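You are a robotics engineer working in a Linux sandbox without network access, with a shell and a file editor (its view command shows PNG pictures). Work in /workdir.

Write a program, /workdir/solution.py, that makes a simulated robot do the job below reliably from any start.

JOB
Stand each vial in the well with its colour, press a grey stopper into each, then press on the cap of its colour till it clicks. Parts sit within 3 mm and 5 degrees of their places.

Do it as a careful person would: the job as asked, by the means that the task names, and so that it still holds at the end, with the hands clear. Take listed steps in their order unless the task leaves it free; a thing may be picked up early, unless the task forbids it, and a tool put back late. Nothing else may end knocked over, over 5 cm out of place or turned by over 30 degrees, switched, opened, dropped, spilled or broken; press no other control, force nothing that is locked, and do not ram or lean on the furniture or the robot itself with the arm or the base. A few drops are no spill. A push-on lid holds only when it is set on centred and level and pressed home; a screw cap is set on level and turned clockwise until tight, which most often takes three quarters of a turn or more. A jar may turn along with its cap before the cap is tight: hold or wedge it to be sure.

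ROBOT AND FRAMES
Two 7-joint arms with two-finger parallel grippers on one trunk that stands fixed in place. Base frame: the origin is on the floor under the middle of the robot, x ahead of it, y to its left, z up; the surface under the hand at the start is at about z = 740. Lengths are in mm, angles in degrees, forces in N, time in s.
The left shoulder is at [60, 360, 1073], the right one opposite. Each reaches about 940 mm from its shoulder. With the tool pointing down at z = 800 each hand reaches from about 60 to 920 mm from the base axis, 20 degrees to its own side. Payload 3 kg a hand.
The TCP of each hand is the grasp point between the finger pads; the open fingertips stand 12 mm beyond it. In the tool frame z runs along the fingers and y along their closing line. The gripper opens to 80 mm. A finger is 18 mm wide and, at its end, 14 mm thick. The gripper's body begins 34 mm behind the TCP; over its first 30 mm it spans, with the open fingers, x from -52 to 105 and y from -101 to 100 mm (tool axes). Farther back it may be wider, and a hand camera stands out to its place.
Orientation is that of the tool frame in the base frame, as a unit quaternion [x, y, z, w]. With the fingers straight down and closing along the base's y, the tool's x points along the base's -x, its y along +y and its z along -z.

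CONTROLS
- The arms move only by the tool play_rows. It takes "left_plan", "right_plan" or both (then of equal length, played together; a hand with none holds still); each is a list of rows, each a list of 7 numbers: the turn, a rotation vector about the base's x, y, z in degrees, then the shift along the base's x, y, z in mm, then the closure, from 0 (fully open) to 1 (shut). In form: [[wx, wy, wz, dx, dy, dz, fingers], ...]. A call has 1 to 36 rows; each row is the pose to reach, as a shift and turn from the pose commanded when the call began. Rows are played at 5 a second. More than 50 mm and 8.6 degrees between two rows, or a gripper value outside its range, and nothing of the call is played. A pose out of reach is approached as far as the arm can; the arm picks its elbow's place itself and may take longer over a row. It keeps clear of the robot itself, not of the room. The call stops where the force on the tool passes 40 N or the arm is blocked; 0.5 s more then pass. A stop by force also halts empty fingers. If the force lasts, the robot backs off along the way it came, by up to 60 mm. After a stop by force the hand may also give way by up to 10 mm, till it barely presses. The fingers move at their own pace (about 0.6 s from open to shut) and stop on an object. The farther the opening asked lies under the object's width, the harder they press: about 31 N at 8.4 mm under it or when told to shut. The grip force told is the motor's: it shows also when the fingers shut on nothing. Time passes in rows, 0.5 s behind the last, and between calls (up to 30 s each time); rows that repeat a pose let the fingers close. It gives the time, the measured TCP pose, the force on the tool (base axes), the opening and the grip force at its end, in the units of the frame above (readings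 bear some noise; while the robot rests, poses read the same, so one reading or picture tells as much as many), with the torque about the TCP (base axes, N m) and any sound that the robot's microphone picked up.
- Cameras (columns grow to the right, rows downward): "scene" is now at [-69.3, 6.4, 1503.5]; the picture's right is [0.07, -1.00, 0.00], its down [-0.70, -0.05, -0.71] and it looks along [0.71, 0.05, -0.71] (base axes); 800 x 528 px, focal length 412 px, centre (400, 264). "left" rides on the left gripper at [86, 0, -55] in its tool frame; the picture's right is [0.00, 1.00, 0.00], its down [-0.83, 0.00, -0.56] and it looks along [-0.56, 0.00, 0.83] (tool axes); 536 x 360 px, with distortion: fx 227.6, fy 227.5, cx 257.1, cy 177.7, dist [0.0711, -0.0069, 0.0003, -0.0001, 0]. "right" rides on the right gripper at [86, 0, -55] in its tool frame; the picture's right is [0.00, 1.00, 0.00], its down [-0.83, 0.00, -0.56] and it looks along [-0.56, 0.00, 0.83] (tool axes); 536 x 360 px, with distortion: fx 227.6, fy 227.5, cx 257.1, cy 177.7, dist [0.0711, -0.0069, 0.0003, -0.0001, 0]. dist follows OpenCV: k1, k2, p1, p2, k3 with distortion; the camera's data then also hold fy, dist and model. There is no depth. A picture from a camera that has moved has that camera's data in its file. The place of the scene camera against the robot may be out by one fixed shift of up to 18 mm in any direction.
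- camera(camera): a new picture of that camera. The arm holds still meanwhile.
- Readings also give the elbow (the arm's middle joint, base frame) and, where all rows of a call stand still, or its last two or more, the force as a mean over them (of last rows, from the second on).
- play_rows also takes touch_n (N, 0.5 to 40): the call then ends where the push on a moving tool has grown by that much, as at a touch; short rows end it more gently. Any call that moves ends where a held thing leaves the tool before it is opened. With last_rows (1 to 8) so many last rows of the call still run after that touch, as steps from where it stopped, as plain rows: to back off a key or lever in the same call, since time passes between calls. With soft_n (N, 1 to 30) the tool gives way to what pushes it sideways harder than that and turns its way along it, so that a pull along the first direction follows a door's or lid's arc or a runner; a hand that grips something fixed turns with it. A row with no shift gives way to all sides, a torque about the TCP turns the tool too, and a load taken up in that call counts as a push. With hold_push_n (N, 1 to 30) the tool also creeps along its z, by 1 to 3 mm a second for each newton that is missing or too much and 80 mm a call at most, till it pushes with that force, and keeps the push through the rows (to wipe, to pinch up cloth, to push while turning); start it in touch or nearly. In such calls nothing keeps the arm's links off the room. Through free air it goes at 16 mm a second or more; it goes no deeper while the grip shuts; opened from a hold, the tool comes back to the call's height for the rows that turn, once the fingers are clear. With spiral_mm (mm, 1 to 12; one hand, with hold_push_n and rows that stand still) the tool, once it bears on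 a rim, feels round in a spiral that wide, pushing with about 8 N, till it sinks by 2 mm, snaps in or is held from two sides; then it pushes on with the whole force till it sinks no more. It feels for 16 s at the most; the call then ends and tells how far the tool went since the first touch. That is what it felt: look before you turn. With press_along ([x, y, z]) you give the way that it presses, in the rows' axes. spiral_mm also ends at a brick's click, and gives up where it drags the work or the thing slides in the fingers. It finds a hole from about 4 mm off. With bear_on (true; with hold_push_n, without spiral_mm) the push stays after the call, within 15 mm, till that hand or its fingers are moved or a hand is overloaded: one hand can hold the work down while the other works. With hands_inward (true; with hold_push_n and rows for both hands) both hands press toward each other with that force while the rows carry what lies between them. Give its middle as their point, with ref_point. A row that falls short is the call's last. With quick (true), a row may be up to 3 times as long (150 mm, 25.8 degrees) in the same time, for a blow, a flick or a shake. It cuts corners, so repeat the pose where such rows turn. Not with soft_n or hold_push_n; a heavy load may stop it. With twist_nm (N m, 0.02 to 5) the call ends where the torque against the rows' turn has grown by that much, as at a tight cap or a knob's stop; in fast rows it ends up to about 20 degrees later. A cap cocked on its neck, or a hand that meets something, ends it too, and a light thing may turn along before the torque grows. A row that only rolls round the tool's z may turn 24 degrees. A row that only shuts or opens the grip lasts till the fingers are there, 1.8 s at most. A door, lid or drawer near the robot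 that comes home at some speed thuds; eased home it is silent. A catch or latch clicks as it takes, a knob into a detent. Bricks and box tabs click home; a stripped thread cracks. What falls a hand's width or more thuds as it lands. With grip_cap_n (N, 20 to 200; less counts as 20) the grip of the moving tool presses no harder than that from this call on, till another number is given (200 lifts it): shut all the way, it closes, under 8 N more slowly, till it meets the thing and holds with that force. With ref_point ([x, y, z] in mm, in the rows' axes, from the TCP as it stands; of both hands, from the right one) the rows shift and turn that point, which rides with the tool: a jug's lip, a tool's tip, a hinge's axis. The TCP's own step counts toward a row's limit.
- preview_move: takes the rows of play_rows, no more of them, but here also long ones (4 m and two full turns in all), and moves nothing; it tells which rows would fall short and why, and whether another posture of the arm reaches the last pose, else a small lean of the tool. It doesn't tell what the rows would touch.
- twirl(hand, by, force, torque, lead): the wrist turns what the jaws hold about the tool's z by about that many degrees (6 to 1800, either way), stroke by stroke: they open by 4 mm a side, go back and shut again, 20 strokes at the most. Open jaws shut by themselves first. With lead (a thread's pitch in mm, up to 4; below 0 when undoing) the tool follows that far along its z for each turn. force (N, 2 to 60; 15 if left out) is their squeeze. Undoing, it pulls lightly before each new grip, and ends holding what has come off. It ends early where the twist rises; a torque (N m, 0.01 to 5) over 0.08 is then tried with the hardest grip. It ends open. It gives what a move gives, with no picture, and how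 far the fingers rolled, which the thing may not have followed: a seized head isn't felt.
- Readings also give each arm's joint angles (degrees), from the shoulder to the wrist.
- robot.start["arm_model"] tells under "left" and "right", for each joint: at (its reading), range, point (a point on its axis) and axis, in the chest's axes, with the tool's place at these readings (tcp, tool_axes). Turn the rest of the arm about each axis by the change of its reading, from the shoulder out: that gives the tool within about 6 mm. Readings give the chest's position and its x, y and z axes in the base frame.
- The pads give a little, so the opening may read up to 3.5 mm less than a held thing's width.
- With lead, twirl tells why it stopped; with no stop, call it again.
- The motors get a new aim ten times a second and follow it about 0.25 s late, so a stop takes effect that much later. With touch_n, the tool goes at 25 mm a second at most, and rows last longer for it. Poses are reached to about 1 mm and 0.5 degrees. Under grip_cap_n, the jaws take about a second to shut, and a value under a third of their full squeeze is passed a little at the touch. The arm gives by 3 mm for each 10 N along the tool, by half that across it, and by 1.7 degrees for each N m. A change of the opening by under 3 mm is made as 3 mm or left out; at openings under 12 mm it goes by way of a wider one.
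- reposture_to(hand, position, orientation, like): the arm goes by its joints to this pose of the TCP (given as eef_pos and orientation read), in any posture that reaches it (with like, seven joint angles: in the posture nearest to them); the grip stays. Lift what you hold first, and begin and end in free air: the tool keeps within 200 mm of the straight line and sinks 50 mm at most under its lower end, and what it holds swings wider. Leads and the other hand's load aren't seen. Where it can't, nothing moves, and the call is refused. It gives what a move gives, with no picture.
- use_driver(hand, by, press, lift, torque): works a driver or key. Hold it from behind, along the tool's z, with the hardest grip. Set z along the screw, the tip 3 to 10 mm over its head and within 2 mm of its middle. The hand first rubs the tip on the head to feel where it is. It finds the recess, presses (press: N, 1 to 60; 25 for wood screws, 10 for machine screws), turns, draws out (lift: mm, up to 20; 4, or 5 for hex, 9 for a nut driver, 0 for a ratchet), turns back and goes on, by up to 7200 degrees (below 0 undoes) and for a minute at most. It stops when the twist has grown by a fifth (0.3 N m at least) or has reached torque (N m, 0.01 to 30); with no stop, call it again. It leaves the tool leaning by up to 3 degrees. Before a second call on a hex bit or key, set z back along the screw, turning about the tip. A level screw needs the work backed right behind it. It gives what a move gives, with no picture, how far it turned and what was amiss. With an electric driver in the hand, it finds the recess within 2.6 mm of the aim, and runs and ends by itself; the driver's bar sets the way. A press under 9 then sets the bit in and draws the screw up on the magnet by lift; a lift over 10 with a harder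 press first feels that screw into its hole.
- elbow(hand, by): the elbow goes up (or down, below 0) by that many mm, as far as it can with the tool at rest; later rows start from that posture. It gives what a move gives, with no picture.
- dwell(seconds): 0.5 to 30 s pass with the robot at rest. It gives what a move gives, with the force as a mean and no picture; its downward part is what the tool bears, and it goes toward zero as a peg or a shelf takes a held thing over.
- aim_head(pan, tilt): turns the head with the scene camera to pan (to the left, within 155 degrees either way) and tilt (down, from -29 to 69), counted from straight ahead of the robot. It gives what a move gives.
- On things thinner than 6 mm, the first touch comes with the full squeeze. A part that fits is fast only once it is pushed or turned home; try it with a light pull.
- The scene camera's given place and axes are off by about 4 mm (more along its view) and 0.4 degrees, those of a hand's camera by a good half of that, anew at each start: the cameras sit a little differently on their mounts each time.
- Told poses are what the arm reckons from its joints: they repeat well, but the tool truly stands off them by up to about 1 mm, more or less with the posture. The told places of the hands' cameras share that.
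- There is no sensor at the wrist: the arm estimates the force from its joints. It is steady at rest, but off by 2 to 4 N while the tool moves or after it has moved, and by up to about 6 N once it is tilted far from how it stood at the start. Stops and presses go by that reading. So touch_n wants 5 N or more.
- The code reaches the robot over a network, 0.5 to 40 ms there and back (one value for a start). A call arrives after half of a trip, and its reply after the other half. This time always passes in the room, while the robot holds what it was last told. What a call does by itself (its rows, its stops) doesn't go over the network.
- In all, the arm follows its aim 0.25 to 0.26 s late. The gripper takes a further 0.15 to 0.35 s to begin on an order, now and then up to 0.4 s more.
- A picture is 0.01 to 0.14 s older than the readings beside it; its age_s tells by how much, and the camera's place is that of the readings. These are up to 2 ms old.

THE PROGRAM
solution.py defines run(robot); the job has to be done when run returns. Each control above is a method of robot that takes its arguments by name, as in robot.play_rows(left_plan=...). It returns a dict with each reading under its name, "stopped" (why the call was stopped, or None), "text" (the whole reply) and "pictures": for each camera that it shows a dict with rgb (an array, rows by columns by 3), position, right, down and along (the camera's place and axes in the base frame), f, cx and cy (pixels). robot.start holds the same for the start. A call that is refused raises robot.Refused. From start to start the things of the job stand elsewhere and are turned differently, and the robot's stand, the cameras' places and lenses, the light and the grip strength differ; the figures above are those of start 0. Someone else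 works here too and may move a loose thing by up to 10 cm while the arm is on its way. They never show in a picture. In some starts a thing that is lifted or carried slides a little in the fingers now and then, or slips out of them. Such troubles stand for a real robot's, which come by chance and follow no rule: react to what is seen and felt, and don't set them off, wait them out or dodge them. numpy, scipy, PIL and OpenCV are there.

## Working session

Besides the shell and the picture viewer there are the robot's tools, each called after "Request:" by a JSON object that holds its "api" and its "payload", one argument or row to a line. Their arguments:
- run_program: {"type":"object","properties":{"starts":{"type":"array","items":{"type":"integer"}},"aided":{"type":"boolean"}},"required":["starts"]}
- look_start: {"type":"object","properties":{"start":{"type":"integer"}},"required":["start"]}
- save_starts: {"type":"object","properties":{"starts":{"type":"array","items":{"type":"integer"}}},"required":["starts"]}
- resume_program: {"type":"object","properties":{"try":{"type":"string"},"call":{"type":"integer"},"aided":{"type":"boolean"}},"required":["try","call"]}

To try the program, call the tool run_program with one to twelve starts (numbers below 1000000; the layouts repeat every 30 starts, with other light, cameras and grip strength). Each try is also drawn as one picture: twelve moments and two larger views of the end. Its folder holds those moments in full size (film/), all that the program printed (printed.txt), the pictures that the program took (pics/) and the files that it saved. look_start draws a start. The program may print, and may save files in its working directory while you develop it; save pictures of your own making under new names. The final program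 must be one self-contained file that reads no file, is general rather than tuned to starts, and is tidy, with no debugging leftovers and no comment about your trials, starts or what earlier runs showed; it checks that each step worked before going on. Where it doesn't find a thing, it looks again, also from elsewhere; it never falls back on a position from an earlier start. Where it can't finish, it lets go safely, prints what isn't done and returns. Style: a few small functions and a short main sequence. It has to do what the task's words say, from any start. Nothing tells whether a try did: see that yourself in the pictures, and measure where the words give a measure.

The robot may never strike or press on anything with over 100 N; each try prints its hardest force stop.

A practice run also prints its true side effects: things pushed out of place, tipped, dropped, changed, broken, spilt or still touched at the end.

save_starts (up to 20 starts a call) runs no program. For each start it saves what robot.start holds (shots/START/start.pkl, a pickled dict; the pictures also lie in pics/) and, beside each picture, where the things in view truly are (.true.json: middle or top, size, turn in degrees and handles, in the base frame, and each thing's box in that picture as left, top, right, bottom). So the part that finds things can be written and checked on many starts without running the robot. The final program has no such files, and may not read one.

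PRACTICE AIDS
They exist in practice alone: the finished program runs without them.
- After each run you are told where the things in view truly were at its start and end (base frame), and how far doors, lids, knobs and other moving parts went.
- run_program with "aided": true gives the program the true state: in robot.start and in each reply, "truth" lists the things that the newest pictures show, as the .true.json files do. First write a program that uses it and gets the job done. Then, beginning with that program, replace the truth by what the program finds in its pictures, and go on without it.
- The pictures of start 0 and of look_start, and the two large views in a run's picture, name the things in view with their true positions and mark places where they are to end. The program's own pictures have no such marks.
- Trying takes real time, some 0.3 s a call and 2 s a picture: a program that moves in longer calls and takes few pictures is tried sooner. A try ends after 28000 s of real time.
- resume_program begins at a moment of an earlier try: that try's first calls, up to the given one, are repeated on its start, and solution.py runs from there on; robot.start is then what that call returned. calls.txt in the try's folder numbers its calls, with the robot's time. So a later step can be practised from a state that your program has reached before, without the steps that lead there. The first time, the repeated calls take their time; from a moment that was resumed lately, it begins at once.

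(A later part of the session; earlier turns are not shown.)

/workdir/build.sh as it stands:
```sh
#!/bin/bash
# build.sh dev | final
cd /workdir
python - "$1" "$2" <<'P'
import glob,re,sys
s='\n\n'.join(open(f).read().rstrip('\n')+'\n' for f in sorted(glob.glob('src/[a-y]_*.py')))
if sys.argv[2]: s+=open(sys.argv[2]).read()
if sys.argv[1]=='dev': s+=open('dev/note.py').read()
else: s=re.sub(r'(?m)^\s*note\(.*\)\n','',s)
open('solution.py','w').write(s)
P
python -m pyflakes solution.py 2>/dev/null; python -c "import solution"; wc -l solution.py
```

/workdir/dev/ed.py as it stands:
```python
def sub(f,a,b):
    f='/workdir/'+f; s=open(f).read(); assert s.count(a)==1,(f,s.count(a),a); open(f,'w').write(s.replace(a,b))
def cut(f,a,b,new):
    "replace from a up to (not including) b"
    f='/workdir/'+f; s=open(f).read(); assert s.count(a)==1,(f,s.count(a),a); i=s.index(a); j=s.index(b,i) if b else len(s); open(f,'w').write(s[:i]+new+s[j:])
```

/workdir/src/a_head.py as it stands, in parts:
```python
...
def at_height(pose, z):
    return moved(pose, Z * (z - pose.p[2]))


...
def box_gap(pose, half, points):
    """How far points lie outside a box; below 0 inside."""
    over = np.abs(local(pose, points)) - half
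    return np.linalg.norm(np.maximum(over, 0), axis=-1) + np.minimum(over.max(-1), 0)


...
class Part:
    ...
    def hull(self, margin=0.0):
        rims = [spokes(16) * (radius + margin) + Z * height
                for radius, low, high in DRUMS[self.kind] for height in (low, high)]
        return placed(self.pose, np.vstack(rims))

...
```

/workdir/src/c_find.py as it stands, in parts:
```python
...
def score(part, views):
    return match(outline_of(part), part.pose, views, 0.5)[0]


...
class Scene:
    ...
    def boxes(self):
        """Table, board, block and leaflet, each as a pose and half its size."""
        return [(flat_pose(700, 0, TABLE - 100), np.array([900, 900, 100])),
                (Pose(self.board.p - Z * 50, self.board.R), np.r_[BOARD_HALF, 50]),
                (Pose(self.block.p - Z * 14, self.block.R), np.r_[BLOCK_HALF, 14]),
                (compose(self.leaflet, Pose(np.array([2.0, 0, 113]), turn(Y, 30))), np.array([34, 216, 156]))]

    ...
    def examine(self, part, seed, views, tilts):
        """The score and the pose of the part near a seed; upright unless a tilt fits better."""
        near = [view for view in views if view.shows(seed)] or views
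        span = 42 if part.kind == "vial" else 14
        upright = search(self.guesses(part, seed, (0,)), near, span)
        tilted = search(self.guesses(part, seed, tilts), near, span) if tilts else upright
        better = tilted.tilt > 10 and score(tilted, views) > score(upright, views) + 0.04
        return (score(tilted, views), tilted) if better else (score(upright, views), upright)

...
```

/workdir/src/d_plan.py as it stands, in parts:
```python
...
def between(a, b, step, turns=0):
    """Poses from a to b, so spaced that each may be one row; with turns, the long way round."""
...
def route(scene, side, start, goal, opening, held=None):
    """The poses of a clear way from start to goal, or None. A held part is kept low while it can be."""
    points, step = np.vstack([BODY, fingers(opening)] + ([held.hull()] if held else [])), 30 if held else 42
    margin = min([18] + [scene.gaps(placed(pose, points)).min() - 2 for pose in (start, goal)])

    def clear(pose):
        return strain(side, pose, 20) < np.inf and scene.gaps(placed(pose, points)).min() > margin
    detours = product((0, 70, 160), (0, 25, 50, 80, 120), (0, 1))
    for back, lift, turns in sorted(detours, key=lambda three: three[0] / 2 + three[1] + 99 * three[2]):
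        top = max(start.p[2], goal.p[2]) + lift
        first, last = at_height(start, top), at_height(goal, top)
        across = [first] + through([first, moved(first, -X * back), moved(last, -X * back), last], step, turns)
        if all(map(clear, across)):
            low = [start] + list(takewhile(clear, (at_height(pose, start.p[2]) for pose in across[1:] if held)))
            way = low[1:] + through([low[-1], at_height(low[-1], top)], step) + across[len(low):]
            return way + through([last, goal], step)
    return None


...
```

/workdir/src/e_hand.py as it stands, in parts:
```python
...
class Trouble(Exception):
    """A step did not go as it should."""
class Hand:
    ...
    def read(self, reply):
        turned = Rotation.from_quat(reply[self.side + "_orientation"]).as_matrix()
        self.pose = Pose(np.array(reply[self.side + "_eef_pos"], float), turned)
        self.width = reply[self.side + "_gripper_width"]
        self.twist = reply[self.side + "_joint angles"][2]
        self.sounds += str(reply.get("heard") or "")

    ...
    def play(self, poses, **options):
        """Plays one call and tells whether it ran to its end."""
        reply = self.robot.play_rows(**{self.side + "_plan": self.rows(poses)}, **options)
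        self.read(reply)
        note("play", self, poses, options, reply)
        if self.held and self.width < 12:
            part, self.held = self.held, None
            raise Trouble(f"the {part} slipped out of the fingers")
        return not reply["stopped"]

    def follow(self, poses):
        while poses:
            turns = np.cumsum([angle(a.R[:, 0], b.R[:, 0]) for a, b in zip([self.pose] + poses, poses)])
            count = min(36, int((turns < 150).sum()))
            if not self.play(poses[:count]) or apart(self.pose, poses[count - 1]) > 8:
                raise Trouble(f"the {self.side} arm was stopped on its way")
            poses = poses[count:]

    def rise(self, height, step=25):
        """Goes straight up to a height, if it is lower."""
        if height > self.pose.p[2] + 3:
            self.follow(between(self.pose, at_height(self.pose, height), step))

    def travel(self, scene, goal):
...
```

Request:
{"api": "run_program", "payload": {
  "starts": [4,6,14,19,21,23,10,2],
  "aided": true
}}

```text
start 4: the program ran to its end; ended at 364 s after 182 calls; force stops 0; side effects: none; picture: runs/014_start4/film.png
truly, at the start (base frame, mm): capping block middle [672.0, 9.0, 763.0], turned -90.0 degrees; red label vial middle [791.0, 74.0, 796.0], turned 45.0 degrees; green label vial middle [883.0, 291.0, 764.0], turned 94.0 degrees; blue label vial middle [782.0, 350.0, 796.0], turned -35.0 degrees; vial stopper middle [747.0, -358.0, 755.0], turned -5.0 degrees; vial stopper middle [798.0, -227.0, 755.0], turned -23.0 degrees; vial stopper middle [655.0, -316.0, 755.0], turned 48.0 degrees; red vial cap middle [796.0, -301.0, 756.0], turned -116.0 degrees; green vial cap middle [779.0, -46.0, 756.0], turned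 -105.0 degrees; blue vial cap middle [616.0, -167.0, 756.0], turned -173.0 degrees; vial kit board middle [672.0, 9.0, 744.0], turned -90.0 degrees
truly, at the end (base frame, mm): capping block middle [673.0, 9.0, 763.0], turned -90.0 degrees; red label vial middle [672.0, 87.0, 802.0], turned 46.0 degrees; green label vial middle [673.0, 10.0, 802.0], turned 19.0 degrees; blue label vial middle [673.0, -68.0, 802.0], turned -35.0 degrees; vial stopper middle [673.0, -68.0, 847.0], turned -22.0 degrees; vial stopper middle [672.0, 87.0, 847.0], turned 49.0 degrees; red vial cap middle [672.0, 87.0, 849.0], turned -116.0 degrees; green vial cap middle [673.0, 10.0, 849.0], turned -105.0 degrees; blue vial cap middle [673.0, -68.0, 849.0], turned -174.0 degrees
364 END

start 6: the program ran to its end; ended at 362 s after 179 calls; force stops 0; side effects: none; picture: runs/014_start6/film.png
truly, at the start (base frame, mm): capping block middle [797.0, -83.0, 763.0], turned -91.0 degrees; red label vial middle [660.0, -40.0, 796.0], turned -8.0 degrees; green label vial middle [771.0, 461.0, 764.0], turned -179.0 degrees; blue label vial middle [644.0, 308.0, 796.0], turned 46.0 degrees; vial stopper middle [623.0, 33.0, 755.0], turned -87.0 degrees; vial stopper middle [672.0, -350.0, 755.0], turned -2.0 degrees; vial stopper middle [620.0, -245.0, 755.0], turned -111.0 degrees; red vial cap middle [754.0, -244.0, 756.0], turned -50.0 degrees; green vial cap middle [726.0, 81.0, 756.0], turned 41.0 degrees; blue vial cap middle [777.0, -332.0, 756.0], turned 166.0 degrees; vial kit board middle [670.0, 8.0, 744.0], turned -90.0 degrees
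truly, at the end (base frame, mm): capping block middle [798.0, -83.0, 763.0], turned -91.0 degrees; red label vial middle [799.0, -4.0, 802.0], turned -23.0 degrees; green label vial middle [799.0, -83.0, 802.0], turned -146.0 degrees; blue label vial middle [797.0, -161.0, 802.0], turned 106.0 degrees; red vial cap middle [799.0, -4.0, 849.0], turned -109.0 degrees; green vial cap middle [799.0, -83.0, 849.0], turned 42.0 degrees; blue vial cap middle [797.0, -161.0, 849.0], turned 166.0 degrees; vial leaflet middle [967.0, -64.0, 873.0], turned -88.0 degrees; vial kit board middle [670.0, 9.0, 744.0], turned -90.0 degrees
362 The hands are not parked: the right hand has no clear way.
362 END

start 14: the program ran to its end; ended at 410 s after 212 calls; force stops 0; side effects: none; picture: runs/014_start14/film.png
truly, at the start (base frame, mm): capping block middle [731.0, 15.0, 763.0], turned -89.0 degrees; red label vial middle [845.0, 17.0, 796.0], turned 82.0 degrees; green label vial middle [673.0, 357.0, 796.0], turned 171.0 degrees; blue label vial middle [811.0, 247.0, 796.0], turned -71.0 degrees; vial stopper middle [806.0, -369.0, 752.0], turned -4.0 degrees; vial stopper middle [726.0, -251.0, 755.0], turned 134.0 degrees; vial stopper middle [837.0, -236.0, 755.0], turned -2.0 degrees; red vial cap middle [691.0, -354.0, 756.0], turned -32.0 degrees; green vial cap middle [820.0, -78.0, 756.0], turned 25.0 degrees; blue vial cap middle [792.0, -305.0, 756.0], turned 39.0 degrees; vial kit board middle [731.0, 15.0, 744.0], turned -89.0 degrees
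truly, at the end (base frame, mm): capping block middle [732.0, 16.0, 763.0], turned -89.0 degrees; red label vial middle [730.0, 94.0, 802.0], turned 37.0 degrees; green label vial middle [732.0, 16.0, 802.0], turned 157.0 degrees; blue label vial middle [734.0, -62.0, 802.0], turned -88.0 degrees; vial stopper middle [730.0, 94.0, 847.0], turned -70.0 degrees; vial stopper middle [734.0, -62.0, 847.0], turned 134.0 degrees; vial stopper middle [732.0, 16.0, 847.0], turned -3.0 degrees; red vial cap middle [730.0, 94.0, 850.0], turned -91.0 degrees; green vial cap middle [732.0, 16.0, 849.0], turned 25.0 degrees; blue vial cap middle [734.0, -62.0, 849.0], turned 33.0 degrees
291 Looking again: the right arm was stopped on its way.
292 Looking again: the blue cap slipped out of the fingers.
410 END

start 19: the program ran to its end; ended at 515 s after 262 calls; force stops 0; side effects: none; picture: runs/014_start19/film.png
truly, at the start (base frame, mm): capping block middle [681.0, 56.0, 763.0], turned 161.0 degrees; red label vial middle [870.0, 195.0, 785.0], turned -108.0 degrees; green label vial middle [642.0, 208.0, 796.0], turned 124.0 degrees; blue label vial middle [893.0, 348.0, 764.0], turned -90.0 degrees; vial stopper middle [616.0, -130.0, 755.0], turned 127.0 degrees; vial stopper middle [723.0, -365.0, 750.0], turned -155.0 degrees; vial stopper middle [823.0, -220.0, 751.0], turned 83.0 degrees; red vial cap middle [638.0, -342.0, 756.0], turned 94.0 degrees; green vial cap middle [782.0, -88.0, 756.0], turned -52.0 degrees; blue vial cap middle [756.0, -213.0, 756.0], turned -114.0 degrees; vial kit board middle [675.0, 25.0, 744.0], turned -90.0 degrees
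truly, at the end (base frame, mm): capping block middle [681.0, 56.0, 763.0], turned 161.0 degrees; red label vial middle [756.0, 30.0, 802.0], turned -174.0 degrees; green label vial middle [682.0, 56.0, 802.0], turned 123.0 degrees; blue label vial middle [608.0, 81.0, 802.0], turned -3.0 degrees; vial stopper middle [682.0, 56.0, 847.0], turned 119.0 degrees; vial stopper middle [608.0, 81.0, 847.0], turned -161.0 degrees; vial stopper middle [756.0, 30.0, 847.0], turned 109.0 degrees; red vial cap middle [756.0, 30.0, 849.0], turned 19.0 degrees; green vial cap middle [682.0, 56.0, 849.0], turned -53.0 degrees; blue vial cap middle [608.0, 81.0, 849.0], turned -114.0 degrees
217 Looking again: the grey stopper slipped out of the fingers.
297 Looking again: the grey stopper slipped out of the fingers.
515 END

start 21: the program ran to its end; ended at 412 s after 211 calls; force stops 0; side effects: none; picture: runs/014_start21/film.png
truly, at the start (base frame, mm): capping block middle [728.0, 7.0, 763.0], turned 7.0 degrees; red label vial middle [871.0, 173.0, 788.0], turned -141.0 degrees; green label vial middle [650.0, 263.0, 796.0], turned -33.0 degrees; blue label vial middle [638.0, 413.0, 796.0], turned -64.0 degrees; vial stopper middle [749.0, -158.0, 755.0], turned 8.0 degrees; vial stopper middle [774.0, -239.0, 755.0], turned -86.0 degrees; vial stopper middle [648.0, -313.0, 751.0], turned 151.0 degrees; red vial cap middle [804.0, -158.0, 756.0], turned 164.0 degrees; green vial cap middle [688.0, -96.0, 756.0], turned 86.0 degrees; blue vial cap middle [632.0, -184.0, 756.0], turned 151.0 degrees; vial kit board middle [675.0, 75.0, 744.0], turned -90.0 degrees
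truly, at the end (base frame, mm): capping block middle [728.0, 7.0, 763.0], turned 7.0 degrees; red label vial middle [652.0, -3.0, 802.0], turned -123.0 degrees; green label vial middle [728.0, 8.0, 802.0], turned -33.0 degrees; blue label vial middle [806.0, 16.0, 802.0], turned 11.0 degrees; vial stopper middle [806.0, 16.0, 847.0], turned -34.0 degrees; red vial cap middle [652.0, -3.0, 850.0], turned 164.0 degrees; green vial cap middle [728.0, 8.0, 849.0], turned 86.0 degrees; blue vial cap middle [806.0, 16.0, 849.0], turned 152.0 degrees; vial leaflet middle [986.0, -18.0, 873.0], turned -88.0 degrees; vial kit board middle [675.0, 75.0, 744.0], turned -90.0 degrees
287 Looking again: the left hand has no clear way.
412 The hands are not parked: the left hand has no clear way.
412 END

start 23: the program ran to its end; ended at 413 s after 209 calls; force stops 0; side effects: none; picture: runs/014_start23/film.png
truly, at the start (base frame, mm): capping block middle [762.0, -6.0, 763.0], turned 18.0 degrees; red label vial middle [850.0, 253.0, 796.0], turned 70.0 degrees; green label vial middle [677.0, 332.0, 796.0], turned -124.0 degrees; blue label vial middle [721.0, 497.0, 796.0], turned 25.0 degrees; vial stopper middle [793.0, -120.0, 755.0], turned 89.0 degrees; vial stopper middle [780.0, -247.0, 751.0], turned 146.0 degrees; vial stopper middle [863.0, -136.0, 755.0], turned -157.0 degrees; red vial cap middle [691.0, -142.0, 756.0], turned -35.0 degrees; green vial cap middle [812.0, 180.0, 756.0], turned -17.0 degrees; blue vial cap middle [837.0, -221.0, 756.0], turned -173.0 degrees; vial kit board middle [730.0, 140.0, 744.0], turned -90.0 degrees
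truly, at the end (base frame, mm): capping block middle [762.0, -6.0, 763.0], turned 18.0 degrees; red label vial middle [688.0, -29.0, 802.0], turned 64.0 degrees; green label vial middle [763.0, -5.0, 802.0], turned -120.0 degrees; blue label vial middle [836.0, 18.0, 802.0], turned 56.0 degrees; red vial cap middle [688.0, -29.0, 849.0], turned -30.0 degrees; green vial cap middle [763.0, -5.0, 850.0], turned -17.0 degrees; blue vial cap middle [836.0, 18.0, 849.0], turned 173.0 degrees
334 Looking again: the fingers did not close on the blue cap.
377 Looking again: the right arm was stopped on its way.
413 END

start 10: the program ran to its end; ended at 405 s after 206 calls; force stops 0; side effects: none; picture: runs/014_start10/film.png
truly, at the start (base frame, mm): capping block middle [676.0, 43.0, 763.0], turned 179.0 degrees; red label vial middle [685.0, 183.0, 796.0], turned 130.0 degrees; green label vial middle [627.0, 347.0, 796.0], turned 57.0 degrees; blue label vial middle [748.0, 294.0, 796.0], turned 85.0 degrees; vial stopper middle [573.0, -295.0, 755.0], turned -77.0 degrees; vial stopper middle [649.0, -278.0, 755.0], turned -132.0 degrees; vial stopper middle [630.0, -338.0, 755.0], turned 138.0 degrees; red vial cap middle [774.0, -342.0, 754.0], turned -165.0 degrees; green vial cap middle [777.0, -67.0, 756.0], turned 111.0 degrees; blue vial cap middle [593.0, -125.0, 756.0], turned 31.0 degrees; vial kit board middle [634.0, -32.0, 744.0], turned -91.0 degrees
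truly, at the end (base frame, mm): capping block middle [676.0, 43.0, 763.0], turned 179.0 degrees; red label vial middle [755.0, 42.0, 802.0], turned 130.0 degrees; green label vial middle [676.0, 42.0, 802.0], turned 56.0 degrees; blue label vial middle [598.0, 44.0, 802.0], turned 87.0 degrees; vial stopper middle [755.0, 42.0, 847.0], turned 87.0 degrees; red vial cap middle [755.0, 42.0, 849.0], turned -134.0 degrees; green vial cap middle [676.0, 42.0, 849.0], turned -99.0 degrees; blue vial cap middle [598.0, 44.0, 849.0], turned 30.0 degrees
316 Looking again: no loose cap is in sight and within reach.
405 END

start 2: the program ran to its end; ended at 373 s after 191 calls; force stops 0; side effects: none; picture: runs/014_start2/film.png
truly, at the start (base frame, mm): capping block middle [719.0, 98.0, 763.0], turned -91.0 degrees; red label vial middle [815.0, 83.0, 796.0], turned 177.0 degrees; green label vial middle [681.0, 277.0, 796.0], turned -122.0 degrees; blue label vial middle [741.0, 382.0, 796.0], turned -109.0 degrees; vial stopper middle [700.0, -153.0, 755.0], turned 67.0 degrees; vial stopper middle [842.0, -175.0, 755.0], turned -59.0 degrees; vial stopper middle [675.0, -289.0, 751.0], turned -132.0 degrees; red vial cap middle [674.0, -216.0, 756.0], turned 38.0 degrees; green vial cap middle [811.0, -30.0, 756.0], turned -134.0 degrees; blue vial cap middle [697.0, -65.0, 756.0], turned -136.0 degrees; vial kit board middle [719.0, 98.0, 744.0], turned -91.0 degrees
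truly, at the end (base frame, mm): capping block middle [719.0, 98.0, 763.0], turned -91.0 degrees; red label vial middle [721.0, 176.0, 802.0], turned 120.0 degrees; green label vial middle [720.0, 98.0, 802.0], turned -123.0 degrees; blue label vial middle [718.0, 19.0, 802.0], turned -109.0 degrees; vial stopper middle [720.0, 98.0, 847.0], turned -60.0 degrees; red vial cap middle [721.0, 176.0, 849.0], turned -7.0 degrees; green vial cap middle [720.0, 98.0, 849.0], turned -97.0 degrees; blue vial cap middle [718.0, 19.0, 849.0], turned -136.0 degrees
182 Looking again: the grey stopper slipped out of the fingers.
374 END
```

```bash
cd /workdir; ctx(){ echo "== $1"; grep -B$3 -A$4 -m1 "$2" runs/014_start$1/notes.txt | grep -v " look " | cut -c1-230; }; ctx 6 "no clear way" 3 0; ctx 21 "no clear way" 5 3; ctx 14 "stopped on" 5 4; ctx 23 "did not close" 8 0;  ctx 23 "stopped on" 8 0; ctx 10 "no loose" 3 12; grep found runs/014_start10/notes.txt | head -9
```

```text
== 6
356 play r n1 [804.7  -1.4 877. ] l10 y30 w0.0 off[-0.1 -0.1 -0.6] F[-0.8  1.2  2. ] j[24 63  3 51 -3 57 -4]   
361 play r n22 [804.6  -1.4 876.2] l10 y30 w0.0 off[-0.1  0.  -0.8] F[0.4 1.6 0.7] j[24 63  3 50 -3 56 -4] {'touch_n': 26, 'last_rows': 2} snap 
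362 play r n1 [804.8  -1.3 897. ] l10 y30 w0.0 off[0.2 0.1 1. ] F[-0.5  0.8  1. ] j[24 62  3 50 -3 58 -4]   
362 PRINT The hands are not parked: the right hand has no clear way.
== 21
274 play l n2 [811.1  15.9 873.6] l10 y-180 w0.0 off[-0.6 -0.1 -0.4] F[-1.7  0.1  2.2] j[  16   67   20   46  -25   61 -146]   
279 play l n22 [811.5  16.2 873.8] l10 y-180 w0.0 off[0.4 0.3 0.2] F[-0.8 -1.5  0.7] j[  16   66   20   46  -25   61 -146] {'touch_n': 26, 'last_rows': 2}  
280 play l n1 [811.5  16.2 874.1] l10 y-180 w0.0 off[-0.2  0.2  0.1] F[-0.9 -1.5  0.9] j[  16   66   20   46  -25   61 -146]   
286 play l n27 [811.9  15.7 873.4] l10 y-180 w0.0 off[ 0.4 -0.5 -0.7] F[0.  0.1 0.1] j[  16   67   20   46  -25   62 -146] {'touch_n': 34, 'last_rows': 2} snap 
287 play l n1 [811.7  15.8 896.3] l10 y-180 w0.0 off[-0.2  0.1  0.3] F[0.4 3.1 1.5] j[  16   65   20   46  -25   63 -146]   
287 PRINT Looking again: the left hand has no clear way.
293 play l n21 [530.1 217.8 960.9] l6 y-31 w80.0 off[0.7 0.3 0.9] F[ 0.4 -0.3 -0.4] j[ 10  -3   7 141  -2  36 -12]   
295 play l n4 [469.6 260.1 959.6] l5 y-0 w80.0 off[-0.4  0.1 -0.4] F[-0.2 -1.7  1.4] j[  8 -14   7 154   1  35  13]   
298 play r n8 [ 469.3 -260.6  959.6] l5 y0 w79.8 off[-0.7 -0.6 -0.4] F[-0.2 -1.3  0.9] j[ 12 -14   2 154  -2  35  15]   
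== 14
280 play r n2 [ 791.5 -305.2  887.9] l0 y45 w53.1 off[-0.7 -0.2 -0.1] F[ 0.7  1.7 -0.2] j[  6  45  -2  79   2  57 -42]   
286 play r n25 [ 792.5 -304.3  764.6] l0 y45 w53.1 off[ 0.3  0.7 -0.1] F[1.6 1.6 0.5] j[  7  57  -3  76   4  46 -42] {'touch_n': 9}  
288 play r n2 [ 792.6 -304.5  765.1] l0 y45 w38.4 off[ 0.1 -0.2  0.5] F[1.3 2.  0. ] j[  7  57  -3  76   4  46 -42]   
289 play r n3 [ 792.4 -304.6  800.6] l0 y45 w38.4 off[-0.2 -0.1 -0.5] F[ 0.5  1.5 -1.2] j[  7  53  -3  78   3  49 -42]   
291 play r n13 [ 766.5 -196.   901.6] l0 y45 w28.2 off[  32.  -134.1   -9.5] F[ 0.1 -0.2 -1.2] j[ 15  42  -2  82   2  56 -33]   stopped in row 8 (right hand): the held thing left the tool; TEXT ["right joints allow a turn about th
291 PRINT Looking again: the right arm was stopped on its way.
292 play r n3 [ 767.  -196.6  950.8] l0 y45 w0.0 off[ 0.5 -0.6 -0.8] F[ 2.   0.5 -1.9] j[ 14  38  -2  80   1  61 -32]   
292 PRINT Looking again: the blue cap slipped out of the fingers.
294 play r n9 [ 469.1 -259.4  960.2] l5 y-0 w79.8 off[-0.9  0.6  0.2] F[0.7 0.2 0. ] j[ 18 -14  -4 154  -4  35  17]   
297 play l n8 [469.9 260.1 960.6] l5 y0 w80.1 off[-0.1  0.1  0.6] F[-0.5  0.7  0.6] j[-17 -16  33 153  13  36   5]   
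== 23
324 play r n17 [ 835.8 -220.3  887.8] l30 y60 w52.5 off[ 0.1  0.1 -0.2] F[ 0.9 -0.4  0.4] j[  7  48   1  79  38  40 -79]   
324 close blue cap [ 836.8 -220.5  756.5] t0>0 err [-0.2  0.5  0.5] t0 moved [ 0.2 -1.6  0. ] 0.88 views 1
324 plan blue cap right w40 pitch 30 cost 11.2 grasp [ 835.9 -222.   767.6] l30 y60 goal [836.7  19.  850.5] t0
325 play r n2 [ 835.5 -222.3  888.2] l30 y60 w52.5 off[-0.4 -0.3  0.2] F[ 1.  -1.1  0.4] j[  6  48   1  79  37  41 -80]   
330 play r n25 [ 835.7 -222.3  768.2] l30 y60 w52.5 off[-0.2 -0.3  0.6] F[ 2.8 -1.7 -0.7] j[  5  61   4  73  39  33 -85] {'touch_n': 9}  
332 play r n2 [ 835.6 -222.4  768.1] l30 y60 w0.0 off[-0.1 -0.1 -0.1] F[ 2.8 -1.9 -0.8] j[  5  61   4  73  39  32 -85]   
334 play r n2 [ 835.6 -222.4  768.1] l30 y60 w53.4 off[0. 0. 0.] F[ 2.8 -2.  -0.7] j[  5  61   4  73  39  32 -85]   
334 PRINT Looking again: the fingers did not close on the blue cap.
== 23
368 block [761.9  -4.3 777. ] moved [0.2 0.1 0. ]
368 vial off [0.4 0.4 0. ] 0.62 err [-0.1  1.   0. ] t0
371 play r n8 [835.7  17.5 878.8] l30 y60 w38.4 off[-0.2  0.4  0.3] F[ 0.4 -2.   2.9] j[ 22  65   3  53  23  41 -52] {'touch_n': 9}  
374 play r n12 [837.   17.  861.9] l30 y60 w38.1 off[ 1.1 -0.1  5.4] F[-1.6 -0.6  8. ] j[ 22  67   4  52  23  39 -53] {'touch_n': 8}  
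374 insert blue cap left 0.4 lateral [ 1.2 -0.1]
374 insert blue cap left 0.4 lateral [ 1.2 -0.1]
376 play r n2 [836.8  16.8 863.1] l30 y60 w53.1 off[-0.2 -0.2  1.2] F[ 1.6 -0.9  0.1] j[ 22  66   4  52  23  39 -53]   
377 play r n1 [836.2  17.  876.7] l30 y60 w53.1 off[-0.6  0.2 -8.4] F[ 0.1 -0.4 -0.5] j[ 22  65   3  52  23  41 -52]    TEXT ["right joints allow a turn about the tool's z of: [180.0, -170.0]"]
377 PRINT Looking again: the right arm was stopped on its way.
== 10
316 play r n2 [ 777.3 -270.9  888.5] l3 y-1 w52.6 off[-0.3 -0.2  0.5] F[ 0.8 -0.4 -1. ] j[ 7 44  0 79  0 59  8]   
316 close red cap [ 775.2 -342.7  747.5] t0>0 err [ 1.2 -0.7 -6.5] t22 moved [ 2.4 -0.9 -4.8] 0.92 views 2
316 PRINT Looking again: no loose cap is in sight and within reach.
327 play r n10 [ 470.4 -260.2  960.1] l5 y-0 w79.7 off[ 0.4 -0.2  0.1] F[ 2.2  0.5 -1.8] j[ 11 -13   3 153   0  35  14]   
329 play l n8 [470.5 259.5 959.5] l5 y0 w80.0 off[ 0.5 -0.5 -0.5] F[-0.3 -1.3  0.9] j[  3 -14  12 153   2  36  13]   
329 found red cap [ 773.6 -342.2  751.9] t24>-0 err [-0.4 -0.2 -2.1] t22 0.90
342 play l n12 [ 400.6  500.2 1039.8] l0 y0 w80.0 off[ 0.6  0.2 -0.2] F[ 0.4 -0.3 -0.7] j[-14 -30  -8 153  -5  57 -18]   
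344 play r n8 [ 776.9 -342.6  888.5] l4 y0 w52.6 off[ 0.2 -0.4  0.5] F[0.7 0.6 0.7] j[ 3 44 -2 80  2 60  0]   
0 found red cap [ 772.8 -341.7  752.3] t23>-2 err [-1.2  0.3 -1.7] t22 0.90
0 found green cap [774.4 -66.6 755.8] t29>-1 err [-2.6  0.4 -0.2] t27 0.85
0 found blue cap [ 591.2 -124.2  756.5] t0>0 err [-1.8  0.8  0.5] t0 0.94
0 found red vial [684.6 183.1 796. ] t0>0 err [-0.4  0.1  0. ] t0 0.66
0 found green vial [626.3 347.6 796. ] t0>0 err [-0.7  0.6  0. ] t0 0.56
0 found blue vial [747.6 294.6 796. ] t0>0 err [-0.4  0.6  0. ] t0 0.62
0 found grey stopper [ 628.5 -337.3  755.5] t0>0 err [-1.5  0.7  0.5] t0 0.94
0 found grey stopper [ 647.7 -276.6  755.5] t0>0 err [-1.3  1.4  0.5] t0 0.94
0 found grey stopper [ 571.5 -294.   755.5] t0>0 err [-1.5  1.   0.5] t0 0.93
```

```bash
cd /workdir && python - <<'E'
exec(open('dev/ed.py').read())
sub('src/d_plan.py','''    detours = product((0, 70, 160), (0, 25, 50, 80, 120), (0, 1))
    for back, lift, turns in sorted(detours, key=lambda three: three[0] / 2 + three[1] + 99 * three[2]):
        top = max(start.p[2], goal.p[2]) + lift
''','''    lower, higher = sorted((start.p[2], goal.p[2]))
    detours = product((0, 70, 160), [0, 25, 50, 80, 120, *np.arange(-45, lower - higher, -45)], (0, 1))
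    for back, lift, turns in sorted(detours, key=lambda three: three[0] / 2 + abs(three[1]) + 99 * three[2]):
        top = higher + lift
''')
sub('src/e_hand.py','''        if self.held and self.width < 12:
''','''        if self.held and (self.width < 12 or "left the tool" in (reply["stopped"] or "")):
''')
sub('src/e_hand.py','''        """Goes straight up to a height, if it is lower."""
        if height > self.pose.p[2] + 3:
            self.follow(between(self.pose, at_height(self.pose, height), step))
''','''        """Goes straight up to a height, if it is lower. Out of a press, the first go falls short."""
        for _ in range(2):
            if height > self.pose.p[2] + 3 and not self.play(between(self.pose, at_height(self.pose, height), step)):
                raise Trouble(f"the {self.side} arm was stopped on its way up")
''')
sub('src/c_find.py','''        better = tilted.tilt > 10 and score(tilted, views) > score(upright, views) + 0.04
''','''        in_board = box_gap(*self.boxes()[1], upright.hull()).min() < -3
        better = tilted.tilt > 10 and score(tilted, views) > score(upright, views) + (-0.1 if in_board else 0.04)
''')
E
./build.sh dev
```

```text
1342 solution.py
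```

Request:
{"api": "run_program", "payload": {
  "starts": [0,1,8,9,11,12,13,16,17,18,20,22],
  "aided": true
}}

```text
start 0: the program ran to its end; ended at 372 s after 183 calls; force stops 0; side effects: none; picture: runs/015_start0/film.png
truly, at the start (base frame, mm): capping block middle [651.0, -14.0, 763.0], turned -95.0 degrees; red label vial middle [754.0, 268.0, 796.0], turned -166.0 degrees; green label vial middle [602.0, 261.0, 796.0], turned -60.0 degrees; blue label vial middle [744.0, 453.0, 796.0], turned 167.0 degrees; vial stopper middle [737.0, -255.0, 755.0], turned -2.0 degrees; vial stopper middle [598.0, -176.0, 755.0], turned 7.0 degrees; vial stopper middle [599.0, -235.0, 755.0], turned -38.0 degrees; red vial cap middle [606.0, -306.0, 754.0], turned -159.0 degrees; green vial cap middle [747.0, 77.0, 756.0], turned 124.0 degrees; blue vial cap middle [681.0, -183.0, 756.0], turned 87.0 degrees; vial kit board middle [624.0, 81.0, 744.0], turned -92.0 degrees
truly, at the end (base frame, mm): capping block middle [652.0, -14.0, 763.0], turned -95.0 degrees; red label vial middle [660.0, 64.0, 802.0], turned -166.0 degrees; green label vial middle [652.0, -13.0, 802.0], turned -59.0 degrees; blue label vial middle [645.0, -91.0, 802.0], turned 167.0 degrees; vial stopper middle [660.0, 64.0, 847.0], turned -2.0 degrees; red vial cap middle [660.0, 64.0, 849.0], turned -158.0 degrees; green vial cap middle [652.0, -13.0, 849.0], turned 77.0 degrees; blue vial cap middle [645.0, -91.0, 849.0], turned 86.0 degrees
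372 END

start 1: the program ran to its end; ended at 348 s after 174 calls; force stops 0; side effects: none; picture: runs/015_start1/film.png
truly, at the start (base frame, mm): capping block middle [752.0, -120.0, 763.0], turned 91.0 degrees; red label vial middle [745.0, 83.0, 796.0], turned -115.0 degrees; green label vial middle [645.0, 157.0, 796.0], turned 59.0 degrees; blue label vial middle [785.0, 265.0, 796.0], turned -20.0 degrees; vial stopper middle [622.0, 30.0, 755.0], turned -25.0 degrees; vial stopper middle [617.0, -367.0, 755.0], turned 144.0 degrees; vial stopper middle [793.0, -302.0, 755.0], turned 54.0 degrees; red vial cap middle [800.0, -362.0, 756.0], turned -158.0 degrees; green vial cap middle [824.0, 100.0, 754.0], turned 30.0 degrees; blue vial cap middle [702.0, -381.0, 756.0], turned 7.0 degrees; vial kit board middle [671.0, -44.0, 744.0], turned -92.0 degrees
truly, at the end (base frame, mm): capping block middle [753.0, -120.0, 763.0], turned 91.0 degrees; red label vial middle [754.0, -198.0, 802.0], turned -119.0 degrees; green label vial middle [752.0, -120.0, 802.0], turned 60.0 degrees; blue label vial middle [751.0, -42.0, 802.0], turned -51.0 degrees; red vial cap middle [755.0, -198.0, 850.0], turned -158.0 degrees; green vial cap middle [752.0, -120.0, 849.0], turned -75.0 degrees; blue vial cap middle [751.0, -42.0, 849.0], turned 7.0 degrees
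348 END

start 8: the program ran to its end; ended at 347 s after 185 calls; force stops 0; side effects: none; picture: runs/015_start8/film.png
truly, at the start (base frame, mm): capping block middle [657.0, 38.0, 763.0], turned 46.0 degrees; red label vial middle [811.0, 230.0, 787.0], turned -140.0 degrees; green label vial middle [582.0, 226.0, 796.0], turned 15.0 degrees; blue label vial middle [626.0, 327.0, 796.0], turned 39.0 degrees; vial stopper middle [597.0, -170.0, 755.0], turned 34.0 degrees; vial stopper middle [627.0, -356.0, 755.0], turned -8.0 degrees; vial stopper middle [593.0, -255.0, 755.0], turned 40.0 degrees; red vial cap middle [769.0, -279.0, 756.0], turned 18.0 degrees; green vial cap middle [742.0, -182.0, 756.0], turned 137.0 degrees; blue vial cap middle [704.0, -259.0, 756.0], turned -168.0 degrees; vial kit board middle [625.0, 17.0, 744.0], turned -89.0 degrees; vial leaflet middle [922.0, 102.0, 873.0], turned -90.0 degrees
truly, at the end (base frame, mm): capping block middle [657.0, 38.0, 763.0], turned 46.0 degrees; red label vial middle [604.0, -18.0, 802.0], turned -129.0 degrees; green label vial middle [658.0, 38.0, 802.0], turned 15.0 degrees; blue label vial middle [711.0, 93.0, 802.0], turned 38.0 degrees; vial stopper middle [711.0, 93.0, 847.0], turned 37.0 degrees; vial stopper middle [604.0, -18.0, 847.0], turned -9.0 degrees; vial stopper middle [658.0, 38.0, 847.0], turned 39.0 degrees; red vial cap middle [604.0, -18.0, 849.0], turned 16.0 degrees; green vial cap middle [658.0, 38.0, 849.0], turned 135.0 degrees; blue vial cap middle [711.0, 93.0, 849.0], turned -152.0 degrees; vial kit board middle [625.0, 17.0, 744.0], turned -89.0 degrees; vial leaflet middle [922.0, 102.0, 873.0], turned -90.0 degrees
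346 The hands are not parked: the right hand has no clear way.
346 END

start 9: the program ran to its end; ended at 346 s after 175 calls; force stops 0; side effects: none; picture: runs/015_start9/film.png
truly, at the start (base frame, mm): capping block middle [685.0, 72.0, 763.0], turned -94.0 degrees; red label vial middle [785.0, 130.0, 796.0], turned -119.0 degrees; green label vial middle [646.0, 384.0, 796.0], turned -63.0 degrees; blue label vial middle [764.0, 311.0, 796.0], turned -176.0 degrees; vial stopper middle [618.0, -104.0, 755.0], turned -94.0 degrees; vial stopper middle [766.0, -290.0, 755.0], turned 122.0 degrees; vial stopper middle [676.0, -267.0, 755.0], turned -58.0 degrees; red vial cap middle [618.0, -173.0, 756.0], turned -126.0 degrees; green vial cap middle [817.0, -120.0, 755.0], turned 35.0 degrees; blue vial cap middle [782.0, -223.0, 756.0], turned -45.0 degrees; vial kit board middle [685.0, 72.0, 744.0], turned -94.0 degrees
truly, at the end (base frame, mm): capping block middle [685.0, 72.0, 763.0], turned -94.0 degrees; red label vial middle [690.0, 150.0, 802.0], turned -119.0 degrees; green label vial middle [686.0, 72.0, 802.0], turned -64.0 degrees; blue label vial middle [680.0, -5.0, 802.0], turned -177.0 degrees; vial stopper middle [686.0, 72.0, 847.0], turned -97.0 degrees; vial stopper middle [690.0, 150.0, 847.0], turned 138.0 degrees; red vial cap middle [690.0, 150.0, 849.0], turned -127.0 degrees; green vial cap middle [686.0, 72.0, 849.0], turned 159.0 degrees; blue vial cap middle [680.0, -5.0, 849.0], turned -45.0 degrees
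346 END

start 11: the program ran to its end; ended at 353 s after 188 calls; force stops 0; side effects: none; picture: runs/015_start11/film.png
truly, at the start (base frame, mm): capping block middle [619.0, 34.0, 763.0], turned -96.0 degrees; red label vial middle [739.0, 155.0, 796.0], turned -60.0 degrees; green label vial middle [638.0, 371.0, 796.0], turned -87.0 degrees; blue label vial middle [744.0, 368.0, 796.0], turned 134.0 degrees; vial stopper middle [581.0, -192.0, 755.0], turned 23.0 degrees; vial stopper middle [658.0, -342.0, 755.0], turned -27.0 degrees; vial stopper middle [572.0, -336.0, 755.0], turned 101.0 degrees; red vial cap middle [738.0, -213.0, 755.0], turned 55.0 degrees; green vial cap middle [745.0, -22.0, 756.0], turned 121.0 degrees; blue vial cap middle [611.0, -271.0, 756.0], turned 156.0 degrees; vial kit board middle [619.0, 34.0, 744.0], turned -96.0 degrees; vial leaflet middle [927.0, -31.0, 873.0], turned -85.0 degrees
truly, at the end (base frame, mm): capping block middle [619.0, 34.0, 763.0], turned -96.0 degrees; red label vial middle [627.0, 112.0, 802.0], turned -60.0 degrees; green label vial middle [620.0, 35.0, 802.0], turned -90.0 degrees; blue label vial middle [611.0, -43.0, 802.0], turned 134.0 degrees; vial stopper middle [611.0, -43.0, 847.0], turned 22.0 degrees; vial stopper middle [627.0, 112.0, 847.0], turned -32.0 degrees; vial stopper middle [620.0, 35.0, 847.0], turned 102.0 degrees; red vial cap middle [627.0, 112.0, 849.0], turned -166.0 degrees; green vial cap middle [620.0, 35.0, 849.0], turned 120.0 degrees; blue vial cap middle [611.0, -43.0, 849.0], turned 150.0 degrees
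76 Looking again: the green vial slipped out of the fingers.
353 END

start 12: the program ran to its end; ended at 352 s after 188 calls; force stops 0; side effects: none; picture: runs/015_start12/film.png
truly, at the start (base frame, mm): capping block middle [715.0, 6.0, 763.0], turned -110.0 degrees; red label vial middle [835.0, 233.0, 796.0], turned 124.0 degrees; green label vial middle [738.0, 265.0, 796.0], turned -49.0 degrees; blue label vial middle [739.0, 364.0, 796.0], turned 52.0 degrees; vial stopper middle [772.0, -362.0, 751.0], turned 9.0 degrees; vial stopper middle [777.0, -206.0, 755.0], turned 81.0 degrees; vial stopper middle [709.0, -311.0, 755.0], turned 47.0 degrees; red vial cap middle [842.0, -247.0, 756.0], turned -54.0 degrees; green vial cap middle [838.0, -83.0, 756.0], turned -93.0 degrees; blue vial cap middle [719.0, -244.0, 756.0], turned -113.0 degrees; vial kit board middle [714.0, 26.0, 744.0], turned -90.0 degrees
truly, at the end (base frame, mm): capping block middle [715.0, 6.0, 763.0], turned -110.0 degrees; red label vial middle [743.0, 79.0, 802.0], turned 124.0 degrees; green label vial middle [716.0, 6.0, 802.0], turned -50.0 degrees; blue label vial middle [689.0, -67.0, 802.0], turned 51.0 degrees; vial stopper middle [689.0, -67.0, 847.0], turned 81.0 degrees; red vial cap middle [743.0, 80.0, 850.0], turned -44.0 degrees; green vial cap middle [716.0, 6.0, 849.0], turned -35.0 degrees; blue vial cap middle [689.0, -67.0, 849.0], turned -129.0 degrees
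28 Looking again: the fingers did not close on the green vial.
352 END

start 13: the program ran to its end; ended at 347 s after 181 calls; force stops 0; side effects: none; picture: runs/015_start13/film.png
truly, at the start (base frame, mm): capping block middle [650.0, -115.0, 763.0], turned 158.0 degrees; red label vial middle [820.0, 47.0, 784.0], turned 156.0 degrees; green label vial middle [607.0, 243.0, 796.0], turned -139.0 degrees; blue label vial middle [735.0, 234.0, 796.0], turned -92.0 degrees; vial stopper middle [570.0, -255.0, 755.0], turned -90.0 degrees; vial stopper middle [600.0, -346.0, 755.0], turned -95.0 degrees; vial stopper middle [722.0, -353.0, 755.0], turned 80.0 degrees; red vial cap middle [743.0, -437.0, 756.0], turned 104.0 degrees; green vial cap middle [644.0, 71.0, 756.0], turned 61.0 degrees; blue vial cap middle [578.0, -428.0, 756.0], turned 106.0 degrees; vial kit board middle [625.0, -75.0, 744.0], turned -90.0 degrees
truly, at the end (base frame, mm): capping block middle [650.0, -115.0, 763.0], turned 158.0 degrees; red label vial middle [723.0, -144.0, 802.0], turned 123.0 degrees; green label vial middle [651.0, -114.0, 802.0], turned -139.0 degrees; blue label vial middle [579.0, -85.0, 802.0], turned -91.0 degrees; red vial cap middle [723.0, -144.0, 849.0], turned 103.0 degrees; green vial cap middle [651.0, -114.0, 849.0], turned 61.0 degrees; blue vial cap middle [579.0, -85.0, 849.0], turned 106.0 degrees
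347 END

start 16: the program ran to its end; ended at 376 s after 188 calls; force stops 0; side effects: none; picture: runs/015_start16/film.png
truly, at the start (base frame, mm): capping block middle [748.0, -52.0, 763.0], turned 89.0 degrees; red label vial middle [845.0, -81.0, 796.0], turned -85.0 degrees; green label vial middle [701.0, 253.0, 796.0], turned 25.0 degrees; blue label vial middle [855.0, 246.0, 796.0], turned 144.0 degrees; vial stopper middle [681.0, -363.0, 755.0], turned -112.0 degrees; vial stopper middle [869.0, -332.0, 752.0], turned -98.0 degrees; vial stopper middle [740.0, -346.0, 755.0], turned 107.0 degrees; red vial cap middle [764.0, -412.0, 756.0], turned -12.0 degrees; green vial cap middle [729.0, -209.0, 756.0], turned -87.0 degrees; blue vial cap middle [853.0, -268.0, 756.0], turned -73.0 degrees; vial kit board middle [739.0, -35.0, 744.0], turned -93.0 degrees
truly, at the end (base frame, mm): capping block middle [748.0, -52.0, 763.0], turned 89.0 degrees; red label vial middle [746.0, -129.0, 802.0], turned -9.0 degrees; green label vial middle [748.0, -51.0, 802.0], turned 69.0 degrees; blue label vial middle [750.0, 26.0, 802.0], turned 151.0 degrees; vial stopper middle [748.0, -51.0, 847.0], turned -111.0 degrees; vial stopper middle [746.0, -129.0, 847.0], turned 111.0 degrees; red vial cap middle [746.0, -129.0, 849.0], turned -12.0 degrees; green vial cap middle [748.0, -51.0, 849.0], turned -87.0 degrees; blue vial cap middle [750.0, 26.0, 849.0], turned -73.0 degrees
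37 Looking again: the blue vial slipped out of the fingers.
376 END

start 17: the program ran to its end; ended at 369 s after 190 calls; force stops 0; side effects: none; picture: runs/015_start17/film.png
truly, at the start (base frame, mm): capping block middle [678.0, -56.0, 763.0], turned 0.0 degrees; red label vial middle [816.0, 102.0, 788.0], turned -110.0 degrees; green label vial middle [771.0, 337.0, 796.0], turned 169.0 degrees; blue label vial middle [582.0, 72.0, 796.0], turned 115.0 degrees; vial stopper middle [599.0, -156.0, 755.0], turned 23.0 degrees; vial stopper middle [643.0, -338.0, 755.0], turned -137.0 degrees; vial stopper middle [754.0, -309.0, 755.0], turned -18.0 degrees; red vial cap middle [597.0, -260.0, 756.0], turned 131.0 degrees; green vial cap middle [667.0, 76.0, 756.0], turned -65.0 degrees; blue vial cap middle [761.0, -209.0, 756.0], turned 56.0 degrees; vial kit board middle [630.0, 31.0, 744.0], turned -92.0 degrees; vial leaflet middle [926.0, 46.0, 873.0], turned -89.0 degrees
truly, at the end (base frame, mm): capping block middle [678.0, -56.0, 763.0], turned 0.0 degrees; red label vial middle [600.0, -57.0, 802.0], turned -98.0 degrees; green label vial middle [678.0, -56.0, 802.0], turned 169.0 degrees; blue label vial middle [757.0, -56.0, 802.0], turned 115.0 degrees; vial stopper middle [757.0, -56.0, 847.0], turned 26.0 degrees; vial stopper middle [600.0, -57.0, 847.0], turned -137.0 degrees; red vial cap middle [600.0, -57.0, 849.0], turned 131.0 degrees; green vial cap middle [678.0, -56.0, 849.0], turned -63.0 degrees; blue vial cap middle [757.0, -56.0, 849.0], turned 57.0 degrees
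368 END

start 18: the program ran to its end; ended at 345 s after 172 calls; force stops 0; side effects: none; picture: runs/015_start18/film.png
truly, at the start (base frame, mm): capping block middle [665.0, 55.0, 763.0], turned -4.0 degrees; red label vial middle [630.0, 186.0, 796.0], turned 22.0 degrees; green label vial middle [601.0, 337.0, 796.0], turned 86.0 degrees; blue label vial middle [723.0, 337.0, 796.0], turned -145.0 degrees; vial stopper middle [663.0, -227.0, 755.0], turned 45.0 degrees; vial stopper middle [597.0, -29.0, 755.0], turned -111.0 degrees; vial stopper middle [728.0, -234.0, 755.0], turned 139.0 degrees; red vial cap middle [582.0, -359.0, 755.0], turned 131.0 degrees; green vial cap middle [733.0, -53.0, 756.0], turned 87.0 degrees; blue vial cap middle [728.0, -353.0, 756.0], turned -156.0 degrees; vial kit board middle [640.0, 25.0, 744.0], turned -90.0 degrees; vial leaflet middle [913.0, 66.0, 873.0], turned -94.0 degrees
truly, at the end (base frame, mm): capping block middle [666.0, 55.0, 763.0], turned -4.0 degrees; red label vial middle [588.0, 59.0, 802.0], turned 21.0 degrees; green label vial middle [666.0, 56.0, 802.0], turned 87.0 degrees; blue label vial middle [743.0, 50.0, 802.0], turned -145.0 degrees; vial stopper middle [666.0, 56.0, 847.0], turned 46.0 degrees; vial stopper middle [743.0, 50.0, 847.0], turned -124.0 degrees; red vial cap middle [588.0, 59.0, 850.0], turned 126.0 degrees; green vial cap middle [667.0, 56.0, 850.0], turned 88.0 degrees; blue vial cap middle [743.0, 50.0, 849.0], turned 114.0 degrees
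345 END

start 20: the program ran to its end; ended at 341 s after 178 calls; force stops 0; side effects: none; picture: runs/015_start20/film.png
truly, at the start (base frame, mm): capping block middle [639.0, -77.0, 763.0], turned -29.0 degrees; red label vial middle [626.0, 153.0, 796.0], turned 160.0 degrees; green label vial middle [684.0, 394.0, 765.0], turned 171.0 degrees; blue label vial middle [728.0, 236.0, 796.0], turned -157.0 degrees; vial stopper middle [745.0, -292.0, 755.0], turned 42.0 degrees; vial stopper middle [566.0, -336.0, 755.0], turned 129.0 degrees; vial stopper middle [761.0, -385.0, 755.0], turned 168.0 degrees; red vial cap middle [644.0, -414.0, 756.0], turned 41.0 degrees; green vial cap middle [744.0, -222.0, 756.0], turned 21.0 degrees; blue vial cap middle [571.0, -395.0, 756.0], turned 3.0 degrees; vial kit board middle [611.0, -59.0, 744.0], turned -88.0 degrees; vial leaflet middle [917.0, -83.0, 873.0], turned -90.0 degrees
truly, at the end (base frame, mm): capping block middle [639.0, -77.0, 763.0], turned -29.0 degrees; red label vial middle [571.0, -40.0, 802.0], turned 163.0 degrees; green label vial middle [639.0, -77.0, 802.0], turned 153.0 degrees; blue label vial middle [708.0, -114.0, 802.0], turned -142.0 degrees; vial stopper middle [639.0, -77.0, 847.0], turned 45.0 degrees; vial stopper middle [708.0, -114.0, 847.0], turned 168.0 degrees; red vial cap middle [571.0, -40.0, 849.0], turned 59.0 degrees; green vial cap middle [639.0, -77.0, 849.0], turned 20.0 degrees; blue vial cap middle [708.0, -114.0, 849.0], turned 2.0 degrees
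341 END

start 22: the program ran to its end; ended at 351 s after 189 calls; force stops 0; side effects: none; picture: runs/015_start22/film.png
truly, at the start (base frame, mm): capping block middle [645.0, 26.0, 763.0], turned -149.0 degrees; red label vial middle [761.0, 187.0, 796.0], turned 63.0 degrees; green label vial middle [581.0, 207.0, 796.0], turned -166.0 degrees; blue label vial middle [739.0, 340.0, 796.0], turned -120.0 degrees; vial stopper middle [634.0, -237.0, 755.0], turned -180.0 degrees; vial stopper middle [637.0, -334.0, 755.0], turned 166.0 degrees; vial stopper middle [575.0, -156.0, 755.0], turned 130.0 degrees; red vial cap middle [755.0, -326.0, 756.0], turned 78.0 degrees; green vial cap middle [776.0, -102.0, 755.0], turned -89.0 degrees; blue vial cap middle [721.0, -246.0, 756.0], turned 136.0 degrees; vial kit board middle [631.0, 22.0, 744.0], turned -89.0 degrees
truly, at the end (base frame, mm): capping block middle [645.0, 26.0, 763.0], turned -149.0 degrees; red label vial middle [713.0, 66.0, 802.0], turned 62.0 degrees; green label vial middle [645.0, 27.0, 802.0], turned -166.0 degrees; blue label vial middle [579.0, -14.0, 802.0], turned -120.0 degrees; vial stopper middle [645.0, 27.0, 847.0], turned 175.0 degrees; vial stopper middle [713.0, 66.0, 847.0], turned 130.0 degrees; red vial cap middle [713.0, 66.0, 849.0], turned 71.0 degrees; green vial cap middle [645.0, 27.0, 849.0], turned 30.0 degrees; blue vial cap middle [579.0, -14.0, 849.0], turned 135.0 degrees
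235 Looking again: the fingers did not close on the red cap.
351 END
```

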